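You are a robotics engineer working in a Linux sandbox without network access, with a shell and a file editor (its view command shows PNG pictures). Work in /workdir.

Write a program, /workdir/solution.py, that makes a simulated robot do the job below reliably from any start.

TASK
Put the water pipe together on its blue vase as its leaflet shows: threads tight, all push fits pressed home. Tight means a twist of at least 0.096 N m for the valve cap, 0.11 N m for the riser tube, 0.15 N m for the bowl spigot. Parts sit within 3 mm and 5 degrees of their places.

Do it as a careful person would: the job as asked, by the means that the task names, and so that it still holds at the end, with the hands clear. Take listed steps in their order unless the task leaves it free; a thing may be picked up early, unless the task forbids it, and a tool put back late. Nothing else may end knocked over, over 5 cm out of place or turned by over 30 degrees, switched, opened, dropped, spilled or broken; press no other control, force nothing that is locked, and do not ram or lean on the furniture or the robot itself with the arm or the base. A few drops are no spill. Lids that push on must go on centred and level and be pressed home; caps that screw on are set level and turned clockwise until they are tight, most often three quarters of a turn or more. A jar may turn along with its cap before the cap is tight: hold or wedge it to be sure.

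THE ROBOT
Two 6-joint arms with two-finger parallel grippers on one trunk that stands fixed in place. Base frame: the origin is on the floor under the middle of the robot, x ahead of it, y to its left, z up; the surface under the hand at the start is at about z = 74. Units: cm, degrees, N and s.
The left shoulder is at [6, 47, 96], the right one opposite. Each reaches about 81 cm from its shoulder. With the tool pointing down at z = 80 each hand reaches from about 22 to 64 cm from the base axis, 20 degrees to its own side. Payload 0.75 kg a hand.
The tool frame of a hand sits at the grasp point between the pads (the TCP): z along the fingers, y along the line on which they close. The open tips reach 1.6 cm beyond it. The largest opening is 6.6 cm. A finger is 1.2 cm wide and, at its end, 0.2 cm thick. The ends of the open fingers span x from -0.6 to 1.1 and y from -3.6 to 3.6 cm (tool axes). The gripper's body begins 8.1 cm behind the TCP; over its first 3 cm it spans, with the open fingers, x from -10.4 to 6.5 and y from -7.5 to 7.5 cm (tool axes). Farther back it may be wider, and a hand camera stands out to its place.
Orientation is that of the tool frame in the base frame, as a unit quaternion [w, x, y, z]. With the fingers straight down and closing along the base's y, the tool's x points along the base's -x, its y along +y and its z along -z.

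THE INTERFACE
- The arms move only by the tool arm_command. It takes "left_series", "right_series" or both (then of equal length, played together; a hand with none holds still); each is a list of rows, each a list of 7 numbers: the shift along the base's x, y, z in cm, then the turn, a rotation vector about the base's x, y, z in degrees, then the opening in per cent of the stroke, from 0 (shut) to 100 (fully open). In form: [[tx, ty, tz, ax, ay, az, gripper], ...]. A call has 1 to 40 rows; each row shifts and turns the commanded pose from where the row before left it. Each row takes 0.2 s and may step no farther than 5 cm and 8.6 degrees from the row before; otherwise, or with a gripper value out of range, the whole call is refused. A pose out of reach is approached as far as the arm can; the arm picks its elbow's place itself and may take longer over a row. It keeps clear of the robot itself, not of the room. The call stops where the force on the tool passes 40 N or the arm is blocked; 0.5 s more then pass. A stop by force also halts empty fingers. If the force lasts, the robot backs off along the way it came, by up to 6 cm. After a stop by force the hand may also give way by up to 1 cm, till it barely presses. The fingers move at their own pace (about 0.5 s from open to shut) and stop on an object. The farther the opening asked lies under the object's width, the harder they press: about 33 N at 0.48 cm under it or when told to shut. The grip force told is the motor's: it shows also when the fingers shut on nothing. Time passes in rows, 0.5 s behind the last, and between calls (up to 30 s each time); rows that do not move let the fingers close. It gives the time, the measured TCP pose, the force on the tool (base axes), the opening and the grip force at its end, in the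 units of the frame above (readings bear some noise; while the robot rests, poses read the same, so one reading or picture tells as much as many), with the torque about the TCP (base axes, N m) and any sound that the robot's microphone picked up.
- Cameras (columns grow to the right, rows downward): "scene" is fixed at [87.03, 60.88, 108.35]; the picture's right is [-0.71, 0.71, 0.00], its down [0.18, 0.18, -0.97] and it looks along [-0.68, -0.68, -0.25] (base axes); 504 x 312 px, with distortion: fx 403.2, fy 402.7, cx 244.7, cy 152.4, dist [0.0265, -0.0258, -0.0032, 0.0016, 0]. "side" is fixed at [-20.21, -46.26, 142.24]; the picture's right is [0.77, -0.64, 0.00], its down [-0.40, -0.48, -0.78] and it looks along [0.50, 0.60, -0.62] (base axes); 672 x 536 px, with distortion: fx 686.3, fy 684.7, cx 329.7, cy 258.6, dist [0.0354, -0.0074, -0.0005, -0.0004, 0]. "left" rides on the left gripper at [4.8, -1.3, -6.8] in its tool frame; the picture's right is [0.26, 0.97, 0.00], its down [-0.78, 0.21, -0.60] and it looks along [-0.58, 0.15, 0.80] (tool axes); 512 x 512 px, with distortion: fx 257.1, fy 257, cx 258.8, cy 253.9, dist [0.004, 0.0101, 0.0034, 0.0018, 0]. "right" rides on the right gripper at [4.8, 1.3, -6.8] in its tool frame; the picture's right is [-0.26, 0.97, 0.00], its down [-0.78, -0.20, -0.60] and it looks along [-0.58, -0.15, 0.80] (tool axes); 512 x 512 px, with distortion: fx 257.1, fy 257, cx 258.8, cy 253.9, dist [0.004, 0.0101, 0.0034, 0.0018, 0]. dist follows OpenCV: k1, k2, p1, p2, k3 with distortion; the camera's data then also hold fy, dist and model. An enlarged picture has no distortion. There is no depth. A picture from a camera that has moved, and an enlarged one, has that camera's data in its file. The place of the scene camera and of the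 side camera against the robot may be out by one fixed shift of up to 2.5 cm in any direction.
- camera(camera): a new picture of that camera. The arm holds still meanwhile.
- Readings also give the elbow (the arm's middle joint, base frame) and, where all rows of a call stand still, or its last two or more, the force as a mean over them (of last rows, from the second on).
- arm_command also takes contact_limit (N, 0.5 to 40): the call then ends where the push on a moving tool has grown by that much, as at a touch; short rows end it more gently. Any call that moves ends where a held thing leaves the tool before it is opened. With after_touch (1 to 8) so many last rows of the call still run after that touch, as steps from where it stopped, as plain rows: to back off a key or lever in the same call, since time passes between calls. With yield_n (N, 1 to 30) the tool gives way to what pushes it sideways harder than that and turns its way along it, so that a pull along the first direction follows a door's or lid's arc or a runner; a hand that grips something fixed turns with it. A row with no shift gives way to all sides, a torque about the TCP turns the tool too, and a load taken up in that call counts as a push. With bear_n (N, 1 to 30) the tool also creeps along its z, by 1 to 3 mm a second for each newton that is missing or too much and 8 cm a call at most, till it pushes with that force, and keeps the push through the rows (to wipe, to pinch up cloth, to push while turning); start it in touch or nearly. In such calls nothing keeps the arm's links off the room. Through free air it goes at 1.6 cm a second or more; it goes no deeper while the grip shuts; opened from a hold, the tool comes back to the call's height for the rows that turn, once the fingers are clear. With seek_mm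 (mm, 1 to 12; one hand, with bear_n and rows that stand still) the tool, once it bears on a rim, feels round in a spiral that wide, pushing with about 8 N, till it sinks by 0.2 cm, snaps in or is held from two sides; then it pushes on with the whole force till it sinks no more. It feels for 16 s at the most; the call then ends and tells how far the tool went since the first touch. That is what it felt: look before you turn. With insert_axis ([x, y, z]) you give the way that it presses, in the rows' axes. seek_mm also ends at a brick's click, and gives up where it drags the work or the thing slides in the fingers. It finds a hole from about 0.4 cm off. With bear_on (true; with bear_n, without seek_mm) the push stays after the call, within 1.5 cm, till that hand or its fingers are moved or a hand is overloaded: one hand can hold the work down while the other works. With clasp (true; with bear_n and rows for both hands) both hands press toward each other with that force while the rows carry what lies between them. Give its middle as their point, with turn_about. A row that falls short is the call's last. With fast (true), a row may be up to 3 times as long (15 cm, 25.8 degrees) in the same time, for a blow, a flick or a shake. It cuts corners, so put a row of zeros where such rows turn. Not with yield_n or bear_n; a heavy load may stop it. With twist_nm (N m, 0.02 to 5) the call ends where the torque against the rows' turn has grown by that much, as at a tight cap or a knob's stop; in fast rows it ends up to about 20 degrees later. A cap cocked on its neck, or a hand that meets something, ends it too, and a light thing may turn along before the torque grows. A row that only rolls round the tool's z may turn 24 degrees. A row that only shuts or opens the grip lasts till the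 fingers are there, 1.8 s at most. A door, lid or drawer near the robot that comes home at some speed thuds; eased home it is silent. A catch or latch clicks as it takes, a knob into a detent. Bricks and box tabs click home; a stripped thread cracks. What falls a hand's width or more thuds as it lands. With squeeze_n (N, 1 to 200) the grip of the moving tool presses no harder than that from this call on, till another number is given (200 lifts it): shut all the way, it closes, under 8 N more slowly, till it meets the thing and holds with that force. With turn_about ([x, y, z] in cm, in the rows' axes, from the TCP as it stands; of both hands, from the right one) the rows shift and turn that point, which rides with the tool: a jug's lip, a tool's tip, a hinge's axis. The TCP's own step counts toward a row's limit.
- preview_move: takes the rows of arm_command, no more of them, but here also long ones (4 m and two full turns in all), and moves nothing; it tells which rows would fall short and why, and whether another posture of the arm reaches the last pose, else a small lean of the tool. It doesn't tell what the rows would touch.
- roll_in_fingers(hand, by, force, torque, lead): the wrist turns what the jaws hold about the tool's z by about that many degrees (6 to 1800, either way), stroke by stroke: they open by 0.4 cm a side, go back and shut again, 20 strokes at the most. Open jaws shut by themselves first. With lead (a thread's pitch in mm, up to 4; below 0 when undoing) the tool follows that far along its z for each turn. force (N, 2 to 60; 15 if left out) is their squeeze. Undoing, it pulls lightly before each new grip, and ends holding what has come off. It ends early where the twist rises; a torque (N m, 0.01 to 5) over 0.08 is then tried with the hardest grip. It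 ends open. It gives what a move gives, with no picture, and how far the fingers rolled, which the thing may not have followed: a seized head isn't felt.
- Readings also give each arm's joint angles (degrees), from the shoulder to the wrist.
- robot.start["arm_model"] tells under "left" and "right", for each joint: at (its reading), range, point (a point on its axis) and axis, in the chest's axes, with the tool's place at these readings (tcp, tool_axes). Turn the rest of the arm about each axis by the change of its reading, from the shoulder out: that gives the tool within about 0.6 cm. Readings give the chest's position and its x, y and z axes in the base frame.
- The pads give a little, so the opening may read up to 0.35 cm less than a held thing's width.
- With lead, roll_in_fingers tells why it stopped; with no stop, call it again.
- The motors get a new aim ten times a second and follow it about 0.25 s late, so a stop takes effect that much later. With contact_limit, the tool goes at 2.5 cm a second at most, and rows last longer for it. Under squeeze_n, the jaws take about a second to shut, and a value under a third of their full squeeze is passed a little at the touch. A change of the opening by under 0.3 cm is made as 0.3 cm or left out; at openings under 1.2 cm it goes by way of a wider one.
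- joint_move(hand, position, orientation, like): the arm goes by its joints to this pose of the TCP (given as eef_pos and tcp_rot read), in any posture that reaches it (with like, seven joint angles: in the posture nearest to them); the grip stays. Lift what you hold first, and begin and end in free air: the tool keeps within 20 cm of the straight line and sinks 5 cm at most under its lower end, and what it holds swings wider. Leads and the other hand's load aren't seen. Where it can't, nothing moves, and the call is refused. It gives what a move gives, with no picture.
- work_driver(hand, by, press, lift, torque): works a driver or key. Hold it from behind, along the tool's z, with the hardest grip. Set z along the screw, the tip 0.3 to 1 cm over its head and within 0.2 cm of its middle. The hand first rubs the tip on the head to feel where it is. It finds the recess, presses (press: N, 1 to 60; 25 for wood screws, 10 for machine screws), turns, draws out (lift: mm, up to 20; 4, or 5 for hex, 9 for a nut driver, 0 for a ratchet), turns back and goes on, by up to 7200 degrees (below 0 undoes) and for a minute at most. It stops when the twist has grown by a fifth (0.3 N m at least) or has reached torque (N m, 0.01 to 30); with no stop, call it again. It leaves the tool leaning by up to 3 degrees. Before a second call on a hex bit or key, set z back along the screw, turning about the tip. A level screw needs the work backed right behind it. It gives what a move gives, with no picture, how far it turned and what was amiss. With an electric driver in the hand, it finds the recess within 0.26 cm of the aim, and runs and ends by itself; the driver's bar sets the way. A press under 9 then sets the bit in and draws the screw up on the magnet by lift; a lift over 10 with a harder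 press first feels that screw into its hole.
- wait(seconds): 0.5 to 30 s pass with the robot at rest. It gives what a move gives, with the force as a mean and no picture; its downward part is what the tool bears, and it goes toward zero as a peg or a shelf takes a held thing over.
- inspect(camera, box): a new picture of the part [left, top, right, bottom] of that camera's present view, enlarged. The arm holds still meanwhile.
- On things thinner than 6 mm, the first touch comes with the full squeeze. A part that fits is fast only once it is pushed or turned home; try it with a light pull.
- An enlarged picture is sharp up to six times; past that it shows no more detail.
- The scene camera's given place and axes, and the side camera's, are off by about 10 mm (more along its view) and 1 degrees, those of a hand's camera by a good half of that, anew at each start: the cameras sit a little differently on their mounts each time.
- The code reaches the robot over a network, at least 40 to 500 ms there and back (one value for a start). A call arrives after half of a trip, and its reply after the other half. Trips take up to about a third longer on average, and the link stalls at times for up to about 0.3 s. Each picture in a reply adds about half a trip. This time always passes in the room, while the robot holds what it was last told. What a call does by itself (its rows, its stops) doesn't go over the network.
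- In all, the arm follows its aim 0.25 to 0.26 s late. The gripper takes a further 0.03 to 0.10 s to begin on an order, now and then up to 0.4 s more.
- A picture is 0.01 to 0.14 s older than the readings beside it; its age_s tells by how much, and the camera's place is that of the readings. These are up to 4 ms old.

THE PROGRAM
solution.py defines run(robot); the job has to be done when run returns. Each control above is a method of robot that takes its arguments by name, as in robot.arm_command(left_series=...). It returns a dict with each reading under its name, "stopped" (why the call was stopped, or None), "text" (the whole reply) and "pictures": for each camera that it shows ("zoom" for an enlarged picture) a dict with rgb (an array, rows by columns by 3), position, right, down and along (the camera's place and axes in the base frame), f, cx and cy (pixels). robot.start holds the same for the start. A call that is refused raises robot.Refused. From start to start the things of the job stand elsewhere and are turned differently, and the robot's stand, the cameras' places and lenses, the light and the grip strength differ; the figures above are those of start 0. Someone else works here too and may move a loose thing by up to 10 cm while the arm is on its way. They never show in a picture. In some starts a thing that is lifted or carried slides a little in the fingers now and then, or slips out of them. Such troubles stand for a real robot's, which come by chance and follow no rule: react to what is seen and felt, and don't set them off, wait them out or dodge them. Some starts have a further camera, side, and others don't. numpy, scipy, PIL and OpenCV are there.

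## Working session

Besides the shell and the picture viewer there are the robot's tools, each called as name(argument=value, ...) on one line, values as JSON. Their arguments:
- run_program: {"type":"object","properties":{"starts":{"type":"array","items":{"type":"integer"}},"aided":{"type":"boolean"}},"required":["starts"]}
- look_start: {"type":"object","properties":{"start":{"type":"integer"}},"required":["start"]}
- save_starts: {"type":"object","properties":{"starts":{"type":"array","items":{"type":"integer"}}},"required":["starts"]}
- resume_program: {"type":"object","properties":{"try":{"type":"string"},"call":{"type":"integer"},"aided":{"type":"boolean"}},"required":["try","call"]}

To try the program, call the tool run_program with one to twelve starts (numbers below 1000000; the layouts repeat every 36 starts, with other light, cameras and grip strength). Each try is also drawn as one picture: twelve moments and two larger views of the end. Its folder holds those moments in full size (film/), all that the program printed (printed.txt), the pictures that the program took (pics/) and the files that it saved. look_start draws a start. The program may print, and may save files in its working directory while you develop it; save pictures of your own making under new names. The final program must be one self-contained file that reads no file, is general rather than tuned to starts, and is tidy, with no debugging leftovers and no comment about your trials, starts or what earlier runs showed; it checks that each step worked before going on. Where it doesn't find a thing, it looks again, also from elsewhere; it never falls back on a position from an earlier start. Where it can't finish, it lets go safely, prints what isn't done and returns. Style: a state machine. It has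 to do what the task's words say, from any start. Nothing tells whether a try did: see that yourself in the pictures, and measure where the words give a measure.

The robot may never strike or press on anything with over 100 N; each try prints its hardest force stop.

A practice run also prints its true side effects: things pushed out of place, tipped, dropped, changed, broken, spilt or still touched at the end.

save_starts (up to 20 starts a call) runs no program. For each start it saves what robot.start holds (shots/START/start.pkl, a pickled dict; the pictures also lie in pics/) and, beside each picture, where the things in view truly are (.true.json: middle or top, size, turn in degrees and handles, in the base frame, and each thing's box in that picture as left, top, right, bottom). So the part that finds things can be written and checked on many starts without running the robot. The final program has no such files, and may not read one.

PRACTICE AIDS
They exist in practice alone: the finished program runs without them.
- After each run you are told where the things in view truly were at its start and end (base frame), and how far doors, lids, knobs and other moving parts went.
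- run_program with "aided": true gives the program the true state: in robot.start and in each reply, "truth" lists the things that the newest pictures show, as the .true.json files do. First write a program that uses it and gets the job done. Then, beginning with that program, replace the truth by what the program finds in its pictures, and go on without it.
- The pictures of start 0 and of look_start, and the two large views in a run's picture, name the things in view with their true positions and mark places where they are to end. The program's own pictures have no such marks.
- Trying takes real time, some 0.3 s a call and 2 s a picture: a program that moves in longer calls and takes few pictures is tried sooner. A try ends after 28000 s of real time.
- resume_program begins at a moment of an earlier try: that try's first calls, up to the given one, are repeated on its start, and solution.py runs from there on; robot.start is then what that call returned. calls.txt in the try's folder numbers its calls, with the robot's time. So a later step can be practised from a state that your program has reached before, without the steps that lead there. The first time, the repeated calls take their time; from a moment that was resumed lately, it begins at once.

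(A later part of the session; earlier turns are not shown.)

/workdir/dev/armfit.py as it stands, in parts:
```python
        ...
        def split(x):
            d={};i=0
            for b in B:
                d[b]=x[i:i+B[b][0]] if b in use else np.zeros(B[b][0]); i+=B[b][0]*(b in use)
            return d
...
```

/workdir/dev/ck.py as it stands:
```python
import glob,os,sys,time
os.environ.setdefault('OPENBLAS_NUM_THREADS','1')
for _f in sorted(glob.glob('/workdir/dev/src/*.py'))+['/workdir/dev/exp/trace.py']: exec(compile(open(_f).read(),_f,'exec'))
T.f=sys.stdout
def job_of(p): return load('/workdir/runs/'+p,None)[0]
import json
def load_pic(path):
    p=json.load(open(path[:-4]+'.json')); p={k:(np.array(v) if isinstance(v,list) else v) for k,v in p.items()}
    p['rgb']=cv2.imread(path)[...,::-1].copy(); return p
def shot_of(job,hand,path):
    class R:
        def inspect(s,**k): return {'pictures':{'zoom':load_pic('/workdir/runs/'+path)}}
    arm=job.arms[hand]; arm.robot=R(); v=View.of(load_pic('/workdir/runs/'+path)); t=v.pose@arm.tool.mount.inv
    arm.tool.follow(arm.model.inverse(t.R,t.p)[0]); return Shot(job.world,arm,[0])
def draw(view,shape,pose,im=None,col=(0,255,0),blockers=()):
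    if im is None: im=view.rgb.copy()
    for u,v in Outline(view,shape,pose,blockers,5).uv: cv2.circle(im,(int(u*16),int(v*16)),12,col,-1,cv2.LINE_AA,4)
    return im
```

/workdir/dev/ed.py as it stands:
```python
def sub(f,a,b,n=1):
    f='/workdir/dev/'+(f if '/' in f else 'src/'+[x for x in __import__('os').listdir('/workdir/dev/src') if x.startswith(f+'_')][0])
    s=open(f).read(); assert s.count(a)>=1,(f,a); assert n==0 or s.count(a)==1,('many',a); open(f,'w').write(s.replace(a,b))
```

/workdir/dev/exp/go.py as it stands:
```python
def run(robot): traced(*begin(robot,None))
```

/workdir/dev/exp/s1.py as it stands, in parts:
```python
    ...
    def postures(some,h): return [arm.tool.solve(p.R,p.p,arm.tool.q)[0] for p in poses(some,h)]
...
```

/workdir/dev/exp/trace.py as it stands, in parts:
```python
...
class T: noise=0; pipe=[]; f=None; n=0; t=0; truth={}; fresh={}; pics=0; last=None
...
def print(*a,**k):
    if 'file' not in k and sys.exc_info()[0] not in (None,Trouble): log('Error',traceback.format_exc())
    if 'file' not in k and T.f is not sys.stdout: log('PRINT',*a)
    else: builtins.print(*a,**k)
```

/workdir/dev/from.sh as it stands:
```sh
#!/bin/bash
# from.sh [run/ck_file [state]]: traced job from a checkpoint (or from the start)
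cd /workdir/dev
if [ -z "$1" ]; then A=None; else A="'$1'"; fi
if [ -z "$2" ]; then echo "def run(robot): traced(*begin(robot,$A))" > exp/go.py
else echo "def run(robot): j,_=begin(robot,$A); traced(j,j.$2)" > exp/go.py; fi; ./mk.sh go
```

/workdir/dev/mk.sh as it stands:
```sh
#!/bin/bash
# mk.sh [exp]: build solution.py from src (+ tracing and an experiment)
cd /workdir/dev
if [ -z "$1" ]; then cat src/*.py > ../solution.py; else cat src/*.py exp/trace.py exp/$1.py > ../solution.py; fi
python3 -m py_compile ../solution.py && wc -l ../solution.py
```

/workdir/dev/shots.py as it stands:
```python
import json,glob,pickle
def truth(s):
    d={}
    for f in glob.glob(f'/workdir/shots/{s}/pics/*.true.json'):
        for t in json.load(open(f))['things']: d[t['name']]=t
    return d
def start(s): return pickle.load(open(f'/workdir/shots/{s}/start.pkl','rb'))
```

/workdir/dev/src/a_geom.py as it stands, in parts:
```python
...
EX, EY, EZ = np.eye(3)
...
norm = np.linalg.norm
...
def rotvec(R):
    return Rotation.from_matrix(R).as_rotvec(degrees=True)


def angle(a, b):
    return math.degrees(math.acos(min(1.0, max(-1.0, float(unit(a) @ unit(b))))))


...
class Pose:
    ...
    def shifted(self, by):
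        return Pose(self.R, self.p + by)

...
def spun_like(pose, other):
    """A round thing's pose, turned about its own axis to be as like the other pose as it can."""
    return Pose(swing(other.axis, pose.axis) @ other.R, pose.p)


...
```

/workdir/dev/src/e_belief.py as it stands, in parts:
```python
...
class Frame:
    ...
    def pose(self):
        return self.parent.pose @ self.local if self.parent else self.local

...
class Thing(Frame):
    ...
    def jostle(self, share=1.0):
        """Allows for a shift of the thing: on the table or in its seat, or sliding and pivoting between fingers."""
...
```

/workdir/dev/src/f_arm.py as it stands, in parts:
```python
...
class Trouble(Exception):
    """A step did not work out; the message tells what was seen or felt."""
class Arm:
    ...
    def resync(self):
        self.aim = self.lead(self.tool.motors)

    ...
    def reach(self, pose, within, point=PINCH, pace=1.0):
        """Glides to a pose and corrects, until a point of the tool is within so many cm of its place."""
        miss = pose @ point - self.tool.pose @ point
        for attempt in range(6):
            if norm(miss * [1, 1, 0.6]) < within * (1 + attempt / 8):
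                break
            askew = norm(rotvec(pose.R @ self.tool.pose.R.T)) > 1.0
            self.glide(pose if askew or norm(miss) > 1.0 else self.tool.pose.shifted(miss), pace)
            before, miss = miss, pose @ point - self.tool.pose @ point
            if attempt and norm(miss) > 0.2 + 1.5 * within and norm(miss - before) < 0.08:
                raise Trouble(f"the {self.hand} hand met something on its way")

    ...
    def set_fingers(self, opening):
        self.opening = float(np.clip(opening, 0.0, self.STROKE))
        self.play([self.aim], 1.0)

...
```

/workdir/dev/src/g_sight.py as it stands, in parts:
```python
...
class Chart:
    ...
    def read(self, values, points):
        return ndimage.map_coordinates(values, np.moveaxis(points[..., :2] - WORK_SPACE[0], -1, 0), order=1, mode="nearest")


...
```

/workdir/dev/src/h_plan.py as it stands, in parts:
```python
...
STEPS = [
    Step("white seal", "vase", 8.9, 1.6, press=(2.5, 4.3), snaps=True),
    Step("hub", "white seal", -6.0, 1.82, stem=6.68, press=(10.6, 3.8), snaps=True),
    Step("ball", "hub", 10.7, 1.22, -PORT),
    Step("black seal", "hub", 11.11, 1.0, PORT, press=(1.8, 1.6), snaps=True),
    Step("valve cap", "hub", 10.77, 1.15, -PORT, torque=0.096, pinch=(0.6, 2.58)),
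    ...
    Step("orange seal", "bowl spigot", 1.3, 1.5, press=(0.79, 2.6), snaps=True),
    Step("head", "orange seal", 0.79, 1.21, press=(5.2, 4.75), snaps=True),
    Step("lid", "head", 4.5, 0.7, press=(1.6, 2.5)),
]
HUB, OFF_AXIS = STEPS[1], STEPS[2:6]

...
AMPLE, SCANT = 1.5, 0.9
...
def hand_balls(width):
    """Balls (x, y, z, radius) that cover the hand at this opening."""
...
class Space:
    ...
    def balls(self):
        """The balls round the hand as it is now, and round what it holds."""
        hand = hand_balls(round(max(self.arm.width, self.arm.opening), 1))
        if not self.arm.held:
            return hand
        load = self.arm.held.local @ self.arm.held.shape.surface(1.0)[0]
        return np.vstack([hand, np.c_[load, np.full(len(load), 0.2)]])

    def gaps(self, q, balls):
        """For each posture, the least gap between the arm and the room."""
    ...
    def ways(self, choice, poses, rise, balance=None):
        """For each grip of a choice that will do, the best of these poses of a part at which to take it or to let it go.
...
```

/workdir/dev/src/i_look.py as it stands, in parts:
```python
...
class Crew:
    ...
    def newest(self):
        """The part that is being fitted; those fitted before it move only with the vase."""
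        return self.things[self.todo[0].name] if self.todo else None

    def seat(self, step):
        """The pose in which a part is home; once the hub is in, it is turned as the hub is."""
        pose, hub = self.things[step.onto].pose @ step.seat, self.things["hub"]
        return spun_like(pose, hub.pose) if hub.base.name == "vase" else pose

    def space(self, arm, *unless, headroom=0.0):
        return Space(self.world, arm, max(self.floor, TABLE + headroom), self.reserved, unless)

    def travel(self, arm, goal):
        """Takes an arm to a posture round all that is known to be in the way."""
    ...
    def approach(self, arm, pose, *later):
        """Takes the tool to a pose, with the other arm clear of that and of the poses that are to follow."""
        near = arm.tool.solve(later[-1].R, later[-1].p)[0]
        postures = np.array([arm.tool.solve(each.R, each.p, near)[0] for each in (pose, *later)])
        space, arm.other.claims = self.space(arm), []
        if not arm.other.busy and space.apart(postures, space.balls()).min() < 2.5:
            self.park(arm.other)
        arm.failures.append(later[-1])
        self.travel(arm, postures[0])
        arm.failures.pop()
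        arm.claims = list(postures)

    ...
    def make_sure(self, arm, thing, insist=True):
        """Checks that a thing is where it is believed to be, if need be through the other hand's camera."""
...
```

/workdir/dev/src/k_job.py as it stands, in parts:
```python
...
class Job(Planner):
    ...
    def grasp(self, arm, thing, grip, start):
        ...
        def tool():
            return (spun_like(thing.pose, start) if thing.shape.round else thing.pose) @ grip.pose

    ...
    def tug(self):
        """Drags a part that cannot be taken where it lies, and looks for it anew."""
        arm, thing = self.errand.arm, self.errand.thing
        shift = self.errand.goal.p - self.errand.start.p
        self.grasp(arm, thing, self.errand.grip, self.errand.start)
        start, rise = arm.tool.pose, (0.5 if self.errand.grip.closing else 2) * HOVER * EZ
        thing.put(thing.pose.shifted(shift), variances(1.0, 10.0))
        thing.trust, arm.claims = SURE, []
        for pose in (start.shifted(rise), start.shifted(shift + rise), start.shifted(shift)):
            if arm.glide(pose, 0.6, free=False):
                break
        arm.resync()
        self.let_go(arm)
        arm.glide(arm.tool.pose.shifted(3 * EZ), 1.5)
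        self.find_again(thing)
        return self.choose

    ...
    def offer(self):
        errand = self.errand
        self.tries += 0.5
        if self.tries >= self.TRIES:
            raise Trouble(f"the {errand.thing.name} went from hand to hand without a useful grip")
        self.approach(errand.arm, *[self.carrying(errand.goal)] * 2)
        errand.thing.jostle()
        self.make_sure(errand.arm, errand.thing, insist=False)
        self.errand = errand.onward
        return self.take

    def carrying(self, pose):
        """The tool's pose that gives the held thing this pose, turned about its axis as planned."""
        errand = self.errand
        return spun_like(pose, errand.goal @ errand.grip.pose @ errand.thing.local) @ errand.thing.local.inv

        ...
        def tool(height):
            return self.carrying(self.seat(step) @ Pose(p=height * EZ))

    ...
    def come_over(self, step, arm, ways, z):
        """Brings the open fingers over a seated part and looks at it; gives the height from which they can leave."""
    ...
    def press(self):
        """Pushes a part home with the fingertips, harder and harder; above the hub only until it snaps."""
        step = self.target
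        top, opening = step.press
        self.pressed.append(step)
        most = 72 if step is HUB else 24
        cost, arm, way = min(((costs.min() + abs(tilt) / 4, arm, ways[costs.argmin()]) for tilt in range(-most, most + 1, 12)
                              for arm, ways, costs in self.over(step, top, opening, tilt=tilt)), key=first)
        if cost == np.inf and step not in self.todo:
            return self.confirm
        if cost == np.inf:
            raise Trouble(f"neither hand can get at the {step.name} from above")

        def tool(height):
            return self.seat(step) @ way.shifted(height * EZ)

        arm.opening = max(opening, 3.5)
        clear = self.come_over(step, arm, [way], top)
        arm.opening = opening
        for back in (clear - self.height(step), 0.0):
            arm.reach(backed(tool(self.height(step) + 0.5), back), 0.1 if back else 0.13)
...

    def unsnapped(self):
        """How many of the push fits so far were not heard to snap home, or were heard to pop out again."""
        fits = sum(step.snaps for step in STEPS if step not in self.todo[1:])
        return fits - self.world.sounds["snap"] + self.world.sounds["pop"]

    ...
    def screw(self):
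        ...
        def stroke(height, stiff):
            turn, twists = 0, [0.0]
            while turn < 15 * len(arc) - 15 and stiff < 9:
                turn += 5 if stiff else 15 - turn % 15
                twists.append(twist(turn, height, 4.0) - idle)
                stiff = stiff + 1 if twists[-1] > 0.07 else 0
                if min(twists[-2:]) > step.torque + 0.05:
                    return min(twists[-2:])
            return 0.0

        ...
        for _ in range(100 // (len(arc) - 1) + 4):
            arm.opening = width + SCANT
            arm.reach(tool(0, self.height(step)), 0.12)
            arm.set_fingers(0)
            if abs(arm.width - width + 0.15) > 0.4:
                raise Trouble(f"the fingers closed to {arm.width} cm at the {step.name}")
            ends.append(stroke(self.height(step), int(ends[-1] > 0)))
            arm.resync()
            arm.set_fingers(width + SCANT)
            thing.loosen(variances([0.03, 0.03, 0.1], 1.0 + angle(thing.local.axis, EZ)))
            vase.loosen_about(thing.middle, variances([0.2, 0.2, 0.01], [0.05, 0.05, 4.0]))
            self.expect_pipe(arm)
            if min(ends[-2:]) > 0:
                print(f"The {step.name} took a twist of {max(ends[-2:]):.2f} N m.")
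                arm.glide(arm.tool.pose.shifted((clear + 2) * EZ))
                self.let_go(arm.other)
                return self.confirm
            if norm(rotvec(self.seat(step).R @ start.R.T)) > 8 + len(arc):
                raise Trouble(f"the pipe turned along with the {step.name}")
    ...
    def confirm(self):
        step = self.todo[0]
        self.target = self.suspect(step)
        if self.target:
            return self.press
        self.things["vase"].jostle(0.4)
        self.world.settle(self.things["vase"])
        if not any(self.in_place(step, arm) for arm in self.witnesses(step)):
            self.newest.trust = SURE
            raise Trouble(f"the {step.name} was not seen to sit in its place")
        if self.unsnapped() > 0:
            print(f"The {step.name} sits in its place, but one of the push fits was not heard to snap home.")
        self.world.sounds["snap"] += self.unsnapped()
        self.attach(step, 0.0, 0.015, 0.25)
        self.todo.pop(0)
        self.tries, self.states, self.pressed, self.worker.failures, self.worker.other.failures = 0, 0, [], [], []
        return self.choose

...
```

View /tmp/t.png

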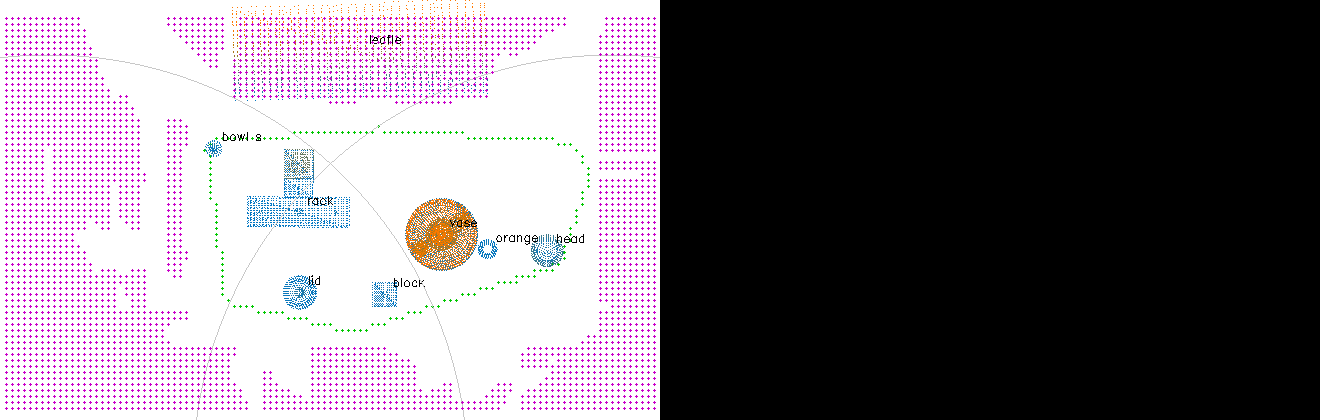

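```bash
cd /workdir/dev; cat > /tmp/e.py <<'E'
from ed import sub
sub('h','press=(5.2, 4.75), snaps=True','press=(3.7, 0.0), snaps=True')
sub('h','HUB, OFF_AXIS = STEPS[1], STEPS[2:6]','HUB, OFF_AXIS, HEAD = STEPS[1], STEPS[2:6], STEPS[12]')
sub('k','''        most = 72 if step is HUB else 24
        cost, arm, way = min(((costs.min() + abs(tilt) / 4, arm, ways[costs.argmin()]) for tilt in range(-most, most + 1, 12)
''','''        tilts, dislike = (range(-72, 73, 12), 0.25) if step is HUB else (range(-24, 25, 4), 0.5)
        cost, arm, way = min(((costs.min() + dislike * abs(tilt), arm, ways[costs.argmin()]) for tilt in tilts
''')
sub('k','''            return self.seat(step) @ way.shifted(height * EZ)

        arm.opening = max(opening, 3.5)
        clear = self.come_over(step, arm, [way], top)
        arm.opening = opening
''','''            return (self.seat(step) @ way.shifted(height * EZ)).shifted(aside)

        arm.opening = max(opening, 3.5)
        clear = self.come_over(step, arm, [way], top)
        arm.opening, aside = opening, self.righting() * (step is HEAD)
''')
sub('k','''    def unsnapped(self):''','''    def righting(self):
        """How far beside the pipe's axis to press on the floor of the head, so that its higher side goes down."""
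        lean = (self.things["head"].pose.axis - self.seat(HEAD).axis) * [1, 1, 0]
        return lean * (4.5 - 0.8 / max(norm(lean), 0.05))

    def unsnapped(self):''')
sub('k','''        if self.unsnapped() > 0:
            print(f"The {step.name} sits''','''        if step is HEAD and angle(self.newest.local.axis, EZ) > 1.0 and self.pressed.count(HEAD) < 4:
            return self.fasten
        if self.unsnapped() > 0:
            print(f"The {step.name} sits''')
sub('f','''            if attempt and norm(miss) > 0.2 + 1.5 * within and norm(miss - before) < 0.08:
''','''            stuck = attempt and norm(miss) > 0.2 + 1.5 * within and norm(miss - before) < 0.08
            if stuck or miss[2] < -0.4 and self.force[2] > 14:
''')
sub('i','''        space, arm.other.claims = self.space(arm), []
        if not arm.other.busy''','''        space, arm.other.claims = self.space(arm), []
        arm.failures.append(later[-1])
        if space.gaps(postures[:1], space.balls())[0] < -0.5:
            raise Trouble(f"the {arm.hand} arm has no room where it should go")
        if not arm.other.busy''')
sub('i','''        arm.failures.append(later[-1])
        self.travel(arm, postures[0])''','''        self.travel(arm, postures[0])''')
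sub('k','''        self.approach(errand.arm, *[self.carrying(errand.goal)] * 2)
        errand.thing.jostle()
        self.make_sure(errand.arm, errand.thing, insist=False)
        self.errand = errand.onward''','''        for _ in range(2):
            self.approach(errand.arm, *[self.carrying(errand.goal)] * 2)
            errand.thing.jostle()
            self.make_sure(errand.arm, errand.thing, insist=False)
            if norm(rotvec(self.carrying(errand.goal).R @ errand.arm.tool.pose.R.T)) < 4:
                break
        self.errand = errand.onward''')
sub('k','''            while turn < 15 * len(arc) - 15 and stiff < 9:''','''            while turn < 15 * len(arc) - 15 and stiff < 9 and arm.width > width - 0.45:''')
sub('k','''            arm.resync()
            arm.set_fingers(width + SCANT)
''','''            arm.set_fingers(width + SCANT)
            arm.resync()
''')
E
python3 -c "exec(open('/tmp/e.py').read())"; grep -n "class Thing" -A45 src/e_belief.py | head -90; cat d36; grep -n "def spun_like" -A6 src/a_geom.py; for r in 043; do grep -h "arm_ . 1 " ../runs/${r}_start*/log.txt | awk '{for(i=1;i<=NF;i++) if($i=="w" && $(i+2)>25 && $(i+1)>2 && $(i+1)<2.8) print $(i+1)}' | sort | uniq -c | tr '\n' ' '; done
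```

```text
75:class Thing(Frame):
76-    def __init__(self, belief, name):
77-        self.name, self.shape = name, SHAPES[name]
78-        self.trust, self.sightings = 0.0, []
79-        super().__init__(belief, None, Pose(), variances(5, 20), self.shape.middle)
80-
81-    @property
82-    def known(self):
83-        return bool(self.trust > 0 and self.base.trust > 0)
84-
85-    @property
86-    def middle(self):
87-        return self.pose @ self.pivot
88-
89-    @property
90-    def base(self):
91-        return self.parent.base if isinstance(self.parent, Thing) else self
92-
93-    def jostle(self, share=1.0):
94-        """Allows for a shift of the thing: on the table or in its seat, or sliding and pivoting between fingers."""
95-        if isinstance(self.parent, Tool):
96-            self.loosen_about(PINCH, share ** 2 * variances([0.25, 0.08, 0.25], [7, 8, 4]))
97-        elif self.name == "vase":
98-            self.loosen(share ** 2 * variances([0.4, 0.4, 0.01], [0.05, 0.05, 5.0]))
99-        else:
100-            self.loosen(share ** 2 * variances(0.4, 5.0))
101-
102-    def loosen_about(self, point, doubt):
103-        lever = np.eye(6)
104-        lever[:3, 3:] = np.radians(cross(np.eye(3), self.local @ self.pivot - point)).T
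105-        self.loosen(lever @ doubt @ lever.T)
106-
107-
108-class Tool:
109-    """The frame of an arm's fingers as it truly lies, from the motors' angles and the errors learnt so far.
110-
111-    The errors are the base's place and, for each joint, a zero offset, a sag per N m and a play that
112-    changes with posture.
113-    """
114-
115-    OFFSET = np.array([1.2, 1.2, 1.2, 2.5, 2.5, 2.5])
116-    SAG = np.array([0.0, 0.12, 0.25, 0.6, 0.6, 0.0])
117-    PLAY = np.array([0.05, 0.05, 0.06, 0.12, 0.12, 0.15])
118-
119-    def __init__(self, belief, model, motors, mount):
120-        self.belief, self.model, self.mount = belief, model, mount
#!/bin/bash
# d36 [starts]: dry runs, two at a time
cd /workdir/dev; echo ${@:-$(seq 0 35)} | xargs -n 3 -P 2 python3 dry36.py > /tmp/a.txt 2>&1; sort -n /tmp/a.txt | cut -c1-230
109:def spun_like(pose, other):
110-    """A round thing's pose, turned about its own axis to be as like the other pose as it can."""
111-    return Pose(swing(other.axis, pose.axis) @ other.R, pose.p)
112-
113-
114-def tool_axes(azimuth, tilt=0.0, roll=0.0):
115-    """Fingers down, then leaning by tilt so that they point toward azimuth, then rolled."""
      1 2.18       3 2.24       1 2.25       7 2.26       4 2.27       1 2.28       1 2.38       7 2.41       6 2.42       2 2.43       8 2.44       8 2.45       8 2.46       8 2.47      23 2.48       5 2.49       7 2.5       4 2.51       7 2.52       2 2.53      14 2.55      14 2.56      20 2.57      10 2.58       3 2.59       6 2.6       1 2.61      14 2.65      22 2.66      16 2.67      17 2.68      25 2.69      16 2.7      26 2.71      26 2.72       4 2.73       8 2.74 
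```

```bash
cd /workdir/dev; cat > q_tmp.py <<'E'
from tv import *
import glob
for f in sorted(glob.glob('/workdir/runs/043_start*/ck_*_offer.pkl')):
    d=f.rsplit('/',1)[0]; n=int(f.split('ck_')[1][:4])
    later=sorted(g for g in glob.glob(d+'/ck_*_take.pkl') if int(g.split('ck_')[1][:4])>n)
    a=job_of(f[14:]); b=job_of(later[0][14:]); e=a.errand; th=b.things[e.thing.name]
    if b.errand.thing is not th: continue
    plan=e.onward.start@e.onward.grip.pose
    act=(spun_like(th.pose,b.errand.start) if th.shape.round else th.pose)@b.errand.grip.pose
    print(d[-3:],n,th.name,'thing turn',(e.goal.R.T@rotvec(th.pose.R@e.goal.R.T)).round(0),'taker',norm(act.p-plan.p).round(1),norm(rotvec(act.R@plan.R.T)).round(0))
E
python3 q_tmp.py
```

```text
117 197 hub thing turn [ 0. -0.  1.] taker 0.4 1.0
117 574 riser thing turn [-0.  0. -0.] taker 0.2 0.0
119 376 valve cap thing turn [-0.  0. -0.] taker 0.1 0.0
124 615 riser thing turn [-0.  0.  0.] taker 0.4 0.0
127 230 hub thing turn [-0. -0. -0.] taker 0.3 0.0
127 609 riser thing turn [0. 0. 0.] taker 0.3 0.0
131 579 hose spigot thing turn [ 0.  0. -0.] taker 0.3 0.0
131 656 riser thing turn [-0.  1.  0.] taker 0.1 1.0
133 183 hub thing turn [ 2. -1.  1.] taker 0.5 3.0
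133 358 valve cap thing turn [0. 0. 0.] taker 0.4 0.0
133 593 riser thing turn [-1.  0. -0.] taker 0.6 1.0
134 403 valve cap thing turn [-0. -0. -0.] taker 0.2 0.0
134 620 riser thing turn [ 0.  0. -0.] taker 0.2 0.0
136 650 riser thing turn [0. 1. 0.] taker 0.3 1.0
138 290 hub thing turn [14. -7. 12.] taker 1.2 20.0
138 294 hub thing turn [ 0. -0.  1.] taker 0.2 1.0
138 635 hose spigot thing turn [-0.  0.  0.] taker 0.3 1.0
138 715 riser thing turn [-0. -0. -0.] taker 0.2 0.0
139 206 hub thing turn [ 1. -1. 13.] taker 1.2 13.0
139 538 hose spigot thing turn [ 0.  0. -0.] taker 0.2 0.0
139 623 riser thing turn [-0.  0. -0.] taker 0.3 1.0
141 418 hub thing turn [-0. -1. -0.] taker 0.4 1.0
141 837 hose spigot thing turn [ 0.  1. -0.] taker 0.2 1.0
141 912 riser thing turn [-1.  0.  0.] taker 0.2 1.0
142 601 riser thing turn [ 0.  0. -0.] taker 0.1 0.0
```

```bash
cd /workdir/dev; cat > /tmp/e.py <<'E'
from ed import sub
sub('k','''        errand = self.errand
        self.tries += 0.5
        if self.tries >= self.TRIES:
            raise Trouble(f"the {errand.thing.name} went from hand to hand without a useful grip")
        for _ in range(2):
            self.approach(errand.arm, *[self.carrying(errand.goal)] * 2)
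            errand.thing.jostle()
            self.make_sure(errand.arm, errand.thing, insist=False)
            if norm(rotvec(self.carrying(errand.goal).R @ errand.arm.tool.pose.R.T)) < 4:
                break
        self.errand = errand.onward''','''        """Holds a part out to the other hand; if it has turned in the fingers on the way, the plan is made anew."""
        errand, thing = self.errand, self.errand.thing
        self.tries += 0.5
        if self.tries >= self.TRIES:
            raise Trouble(f"the {thing.name} went from hand to hand without a useful grip")
        self.approach(errand.arm, *[self.carrying(errand.goal)] * 2)
        thing.jostle()
        self.make_sure(errand.arm, thing, insist=False)
        if norm(rotvec(thing.like(errand.goal).R @ errand.goal.R.T)) > 7 and self.carries < 3:
            return self.carry
        self.errand = errand.onward''')
sub('k','''            return (spun_like(thing.pose, start) if thing.shape.round else thing.pose) @ grip.pose''','''            return thing.like(start) @ grip.pose''')
sub('e','''    def jostle(self, share=1.0):''','''    def like(self, pose):
        """The thing's pose; that of a round one is turned about its axis to be like another."""
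        return spun_like(self.pose, pose) if self.shape.round else self.pose

    def jostle(self, share=1.0):''')
sub('i','space.gaps(postures[:1], space.balls())[0] < -0.5','space.gaps(postures[:1], hand_balls(round(arm.opening, 1)))[0] < -0.5')
E
python3 -c "exec(open('/tmp/e.py').read())"; ./mk.sh; cp -r src /tmp/src_bak7; time ./d36 0 5 9 16 23 30
```

```text
2829 ../solution.py
0 43s [ 36. -15.] down 4 tug 0 offer 0 [] [("In 'screw': the valve cap did not come tight.", 9), ('Not done: valve cap, hose spigot, riser, collar, bead, dish, bowl spig', 1)]
5 32s [ 40. -11.] down 2 tug 0 offer 1 ['valve cap 26', 'valve cap 15'] [("In 'screw': the valve cap did not come tight.", 9), ('Not done: valve cap, hose spigot, riser, collar, bead, dish, bowl spig', 1)]
9 36s [ 45. -16.] down 2 tug 0 offer 1 ['hub 14'] [("In 'screw': the valve cap did not come tight.", 9), ('Not done: valve cap, hose spigot, riser, collar, bead, dish, bowl spig', 1)]
16 42s [ 39. -11.] down 3 tug 0 offer 0 [] [("In 'screw': the valve cap did not come tight.", 9), ('Not done: valve cap, hose spigot, riser, collar, bead, dish, bowl spig', 1)]
23 38s [ 40. -14.] down 3 tug 0 offer 0 [] [("In 'screw': the valve cap did not come tight.", 9), ('Not done: valve cap, hose spigot, riser, collar, bead, dish, bowl spig', 1)]
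30 50s [31. -5.] down 2 tug 0 offer 1 [] [("In 'screw': the valve cap did not come tight.", 9), ('Not done: valve cap, hose spigot, riser, collar, bead, dish, bowl spig', 1)]
real	2m19.224s
user	4m5.984s
sys	0m0.233s
```

```bash
cd /workdir/dev; cat dry36.py; grep -n "width" dry.py | head -20
```

```text
"""Dry runs seeded from the truth: dry36.py starts..."""
import dry,io,contextlib as cl
from dry import *
from shots import truth,start
class RB:
    Refused=KeyError
    def __init__(s,st): s.start=st
def seed(s):
    j=Job(RB(start(s%36))); Tt=truth(s%36); rng=np.random.default_rng(s); b=np.array(Tt['valve ball']['centre'])*[1,1,0]+74*EZ
    k=s>35
    for a in j.arms:
        a.tool.base.local=a.tool.base.local.shifted(k*rng.normal(0,[.9,.9,.2])); a.tool.errors[0]=k*rng.normal(0,.7*Tool.OFFSET); a.tool.correct(np.zeros(18))
    def put(n,p):
      p=p.shifted(k*rng.normal(0,[.1,.1,.04])*(3 if n in FIXTURES else 1)); j.things[n].put(p,variances(.1,1)); j.things[n].trust=1; j.things[n].sightings=[EZ]
    put('rack',Pose(p=b)); put('block',Pose(p=b+[-13.5,-14.5,0])); put('leaflet',Pose(p=b+[31.5,-18,0]))
    for n,t in sorted(Tt.items(),key=lambda x:x[0] in('riser tube','bowl spigot')):
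        if n not in NAME: continue
        n=NAME[n]; tree=j.space(j.arms[0]).tree; c=[]
        for _ in range(12):
            h={'hub':t['yaw']-90,'hose spigot':t['yaw']}.get(n,rng.uniform(0,360))
            R=rot(EZ*h)@rot(EY*t['tilt'])@rot(EZ*(100 if n=='hub' else 0)); p=Pose(R,t['centre']-R@SHAPES[n].middle)
            c.append((min(tree.query(cloud(n,p))[0].min(),1),p))
        put(n,max(c,key=first)[1])
    j.floor=TABLE; j.chart.fence(np.vstack([cloud(t.name,t.pose) for t in j.loose()+[j.things["vase"]]])); return j
def fa(s,t): t.trust=1
Crew.find_again=fa
if __name__=='__main__':
  for s in map(int,sys.argv[1:]):
    j=dry.JJ=seed(s); o=io.StringIO(); t0=time.process_time()
    with cl.redirect_stdout(o): T.f=o; traced(j,j.arrange)
    L=o.getvalue().split('\n'); open(f'/tmp/dry_{s}.txt','w').write(o.getvalue())
    er=[l.split('ERRAND ')[1] for l in L if 'ERRAND' in l]; big=[' '.join(re.match(r'\w+ ([a-z ]+) (\d+)',e).groups()) for e in er if float(re.search(r'\d+\.\d+',e)[0])>14]
    builtins.print(s,f'{time.process_time()-t0:.0f}s',j.things['vase'].pose.p[:2].round(),'down',sum('STATE set_down' in l for l in L),'tug',sum('STATE tug' in l for l in L),'offer',sum('STATE offer' in l for l in L),big,collections.Counter(l[:70] for l in L if l.startswith(("In '","Not")) or 'Error' in l).most_common(),flush=True)
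10:    arm.width=max(arm.opening,(lambda g:g.closing or g.width or 1)(sys._getframe(2).f_locals['grip']) if sys._getframe(2).f_code.co_name=='grasp' else arm.width if arm.busy else 0)
11:    if sys._getframe(2).f_code.co_name=='screw' and not arm.opening: arm.width=JJ.todo[0].pinch[1]
```

```bash
cd /workdir/dev; sed -n 1,40p dry.py | cut -c1-240
```

```text
"""Dry run from a checkpoint: perfect arms, no pictures."""
from ck import *
import ck
G=ck.__dict__
def play(arm,aims,pace,**k):
    T.n+=1; arm.aim=aims[-1]; m=arm.tool.motors
    if sys._getframe(1).f_code.co_name=='lean': arm.sounds['snap']+=1; return
    for _ in range(4): m=m+arm.aim-arm.lead(m)
    arm.tool.follow(m); e=JJ.errand
    arm.width=max(arm.opening,(lambda g:g.closing or g.width or 1)(sys._getframe(2).f_locals['grip']) if sys._getframe(2).f_code.co_name=='grasp' else arm.width if arm.busy else 0)
    if sys._getframe(2).f_code.co_name=='screw' and not arm.opening: arm.width=JJ.todo[0].pinch[1]
    arm.torque=np.array([0,0,.4*(arm.opening==0)])
Arm.play=play
class F: score=.8; share=.9
Crew.look=lambda *a: F
def lap(s,*a):
    if sys._getframe(1).f_code.co_name=='in_place': s.attach(s.todo[0],0,.02,.3)
    return True,F
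Crew.look_at_pipe=lap
class FS:
    def __init__(s,*a): pass
    def match(s,*a): return F
    def tint(s,*a): return 1
G['Shot']=FS
Crew.search=lambda *a:0
class R: Refused=KeyError
G['save']=lambda *a:0
if __name__=='__main__':
    JJ,state=load('/workdir/runs/'+sys.argv[1],R()); JJ.robot=R()
    traced(JJ,getattr(JJ,sys.argv[2] if len(sys.argv)>2 else state))
```

```bash
cd /workdir/dev; sed -i "s/if sys._getframe(2).f_code.co_name=='screw' and not arm.opening/if sys._getframe(2).f_code.co_name in('screw','twist') and not arm.opening/" dry.py; time ./d36 0 5 9 16 23 30; grep -h "STATE press\|Trouble" /tmp/dry_0.txt | head
```

```text
0 79s [ 36. -15.] down 4 tug 0 offer 2 ['hose spigot 16', 'collar 17'] []
5 55s [ 40. -11.] down 2 tug 0 offer 2 ['valve cap 26', 'valve cap 15'] []
9 61s [ 45. -16.] down 2 tug 0 offer 2 ['hub 14', 'hose spigot 14'] []
16 67s [ 39. -11.] down 3 tug 0 offer 2 ['collar 36'] []
23 61s [ 40. -14.] down 3 tug 0 offer 1 ['riser 21'] []
30 75s [31. -5.] down 2 tug 0 offer 3 [] []
61 STATE press white seal 0s cpu 23 113M
90 STATE press hub 0s cpu 25 114M
151 STATE press black seal 0s cpu 29 114M
158 STATE press black seal 0s cpu 30 114M
235 STATE press hose spigot 0s cpu 46 114M
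241 STATE press hose spigot 0s cpu 47 114M
412 STATE press orange seal 0s cpu 69 114M
437 STATE press head 0s cpu 78 114M
real	3m37.207s
user	6m43.844s
sys	0m0.252s
```

```bash
cd /workdir/dev; ./from.sh; df -h /workdir | tail -1; du -sh ../runs
```

```text
2954 ../solution.py
/dev/vda        252G   13G   69G  16% /
11G	../runs
```

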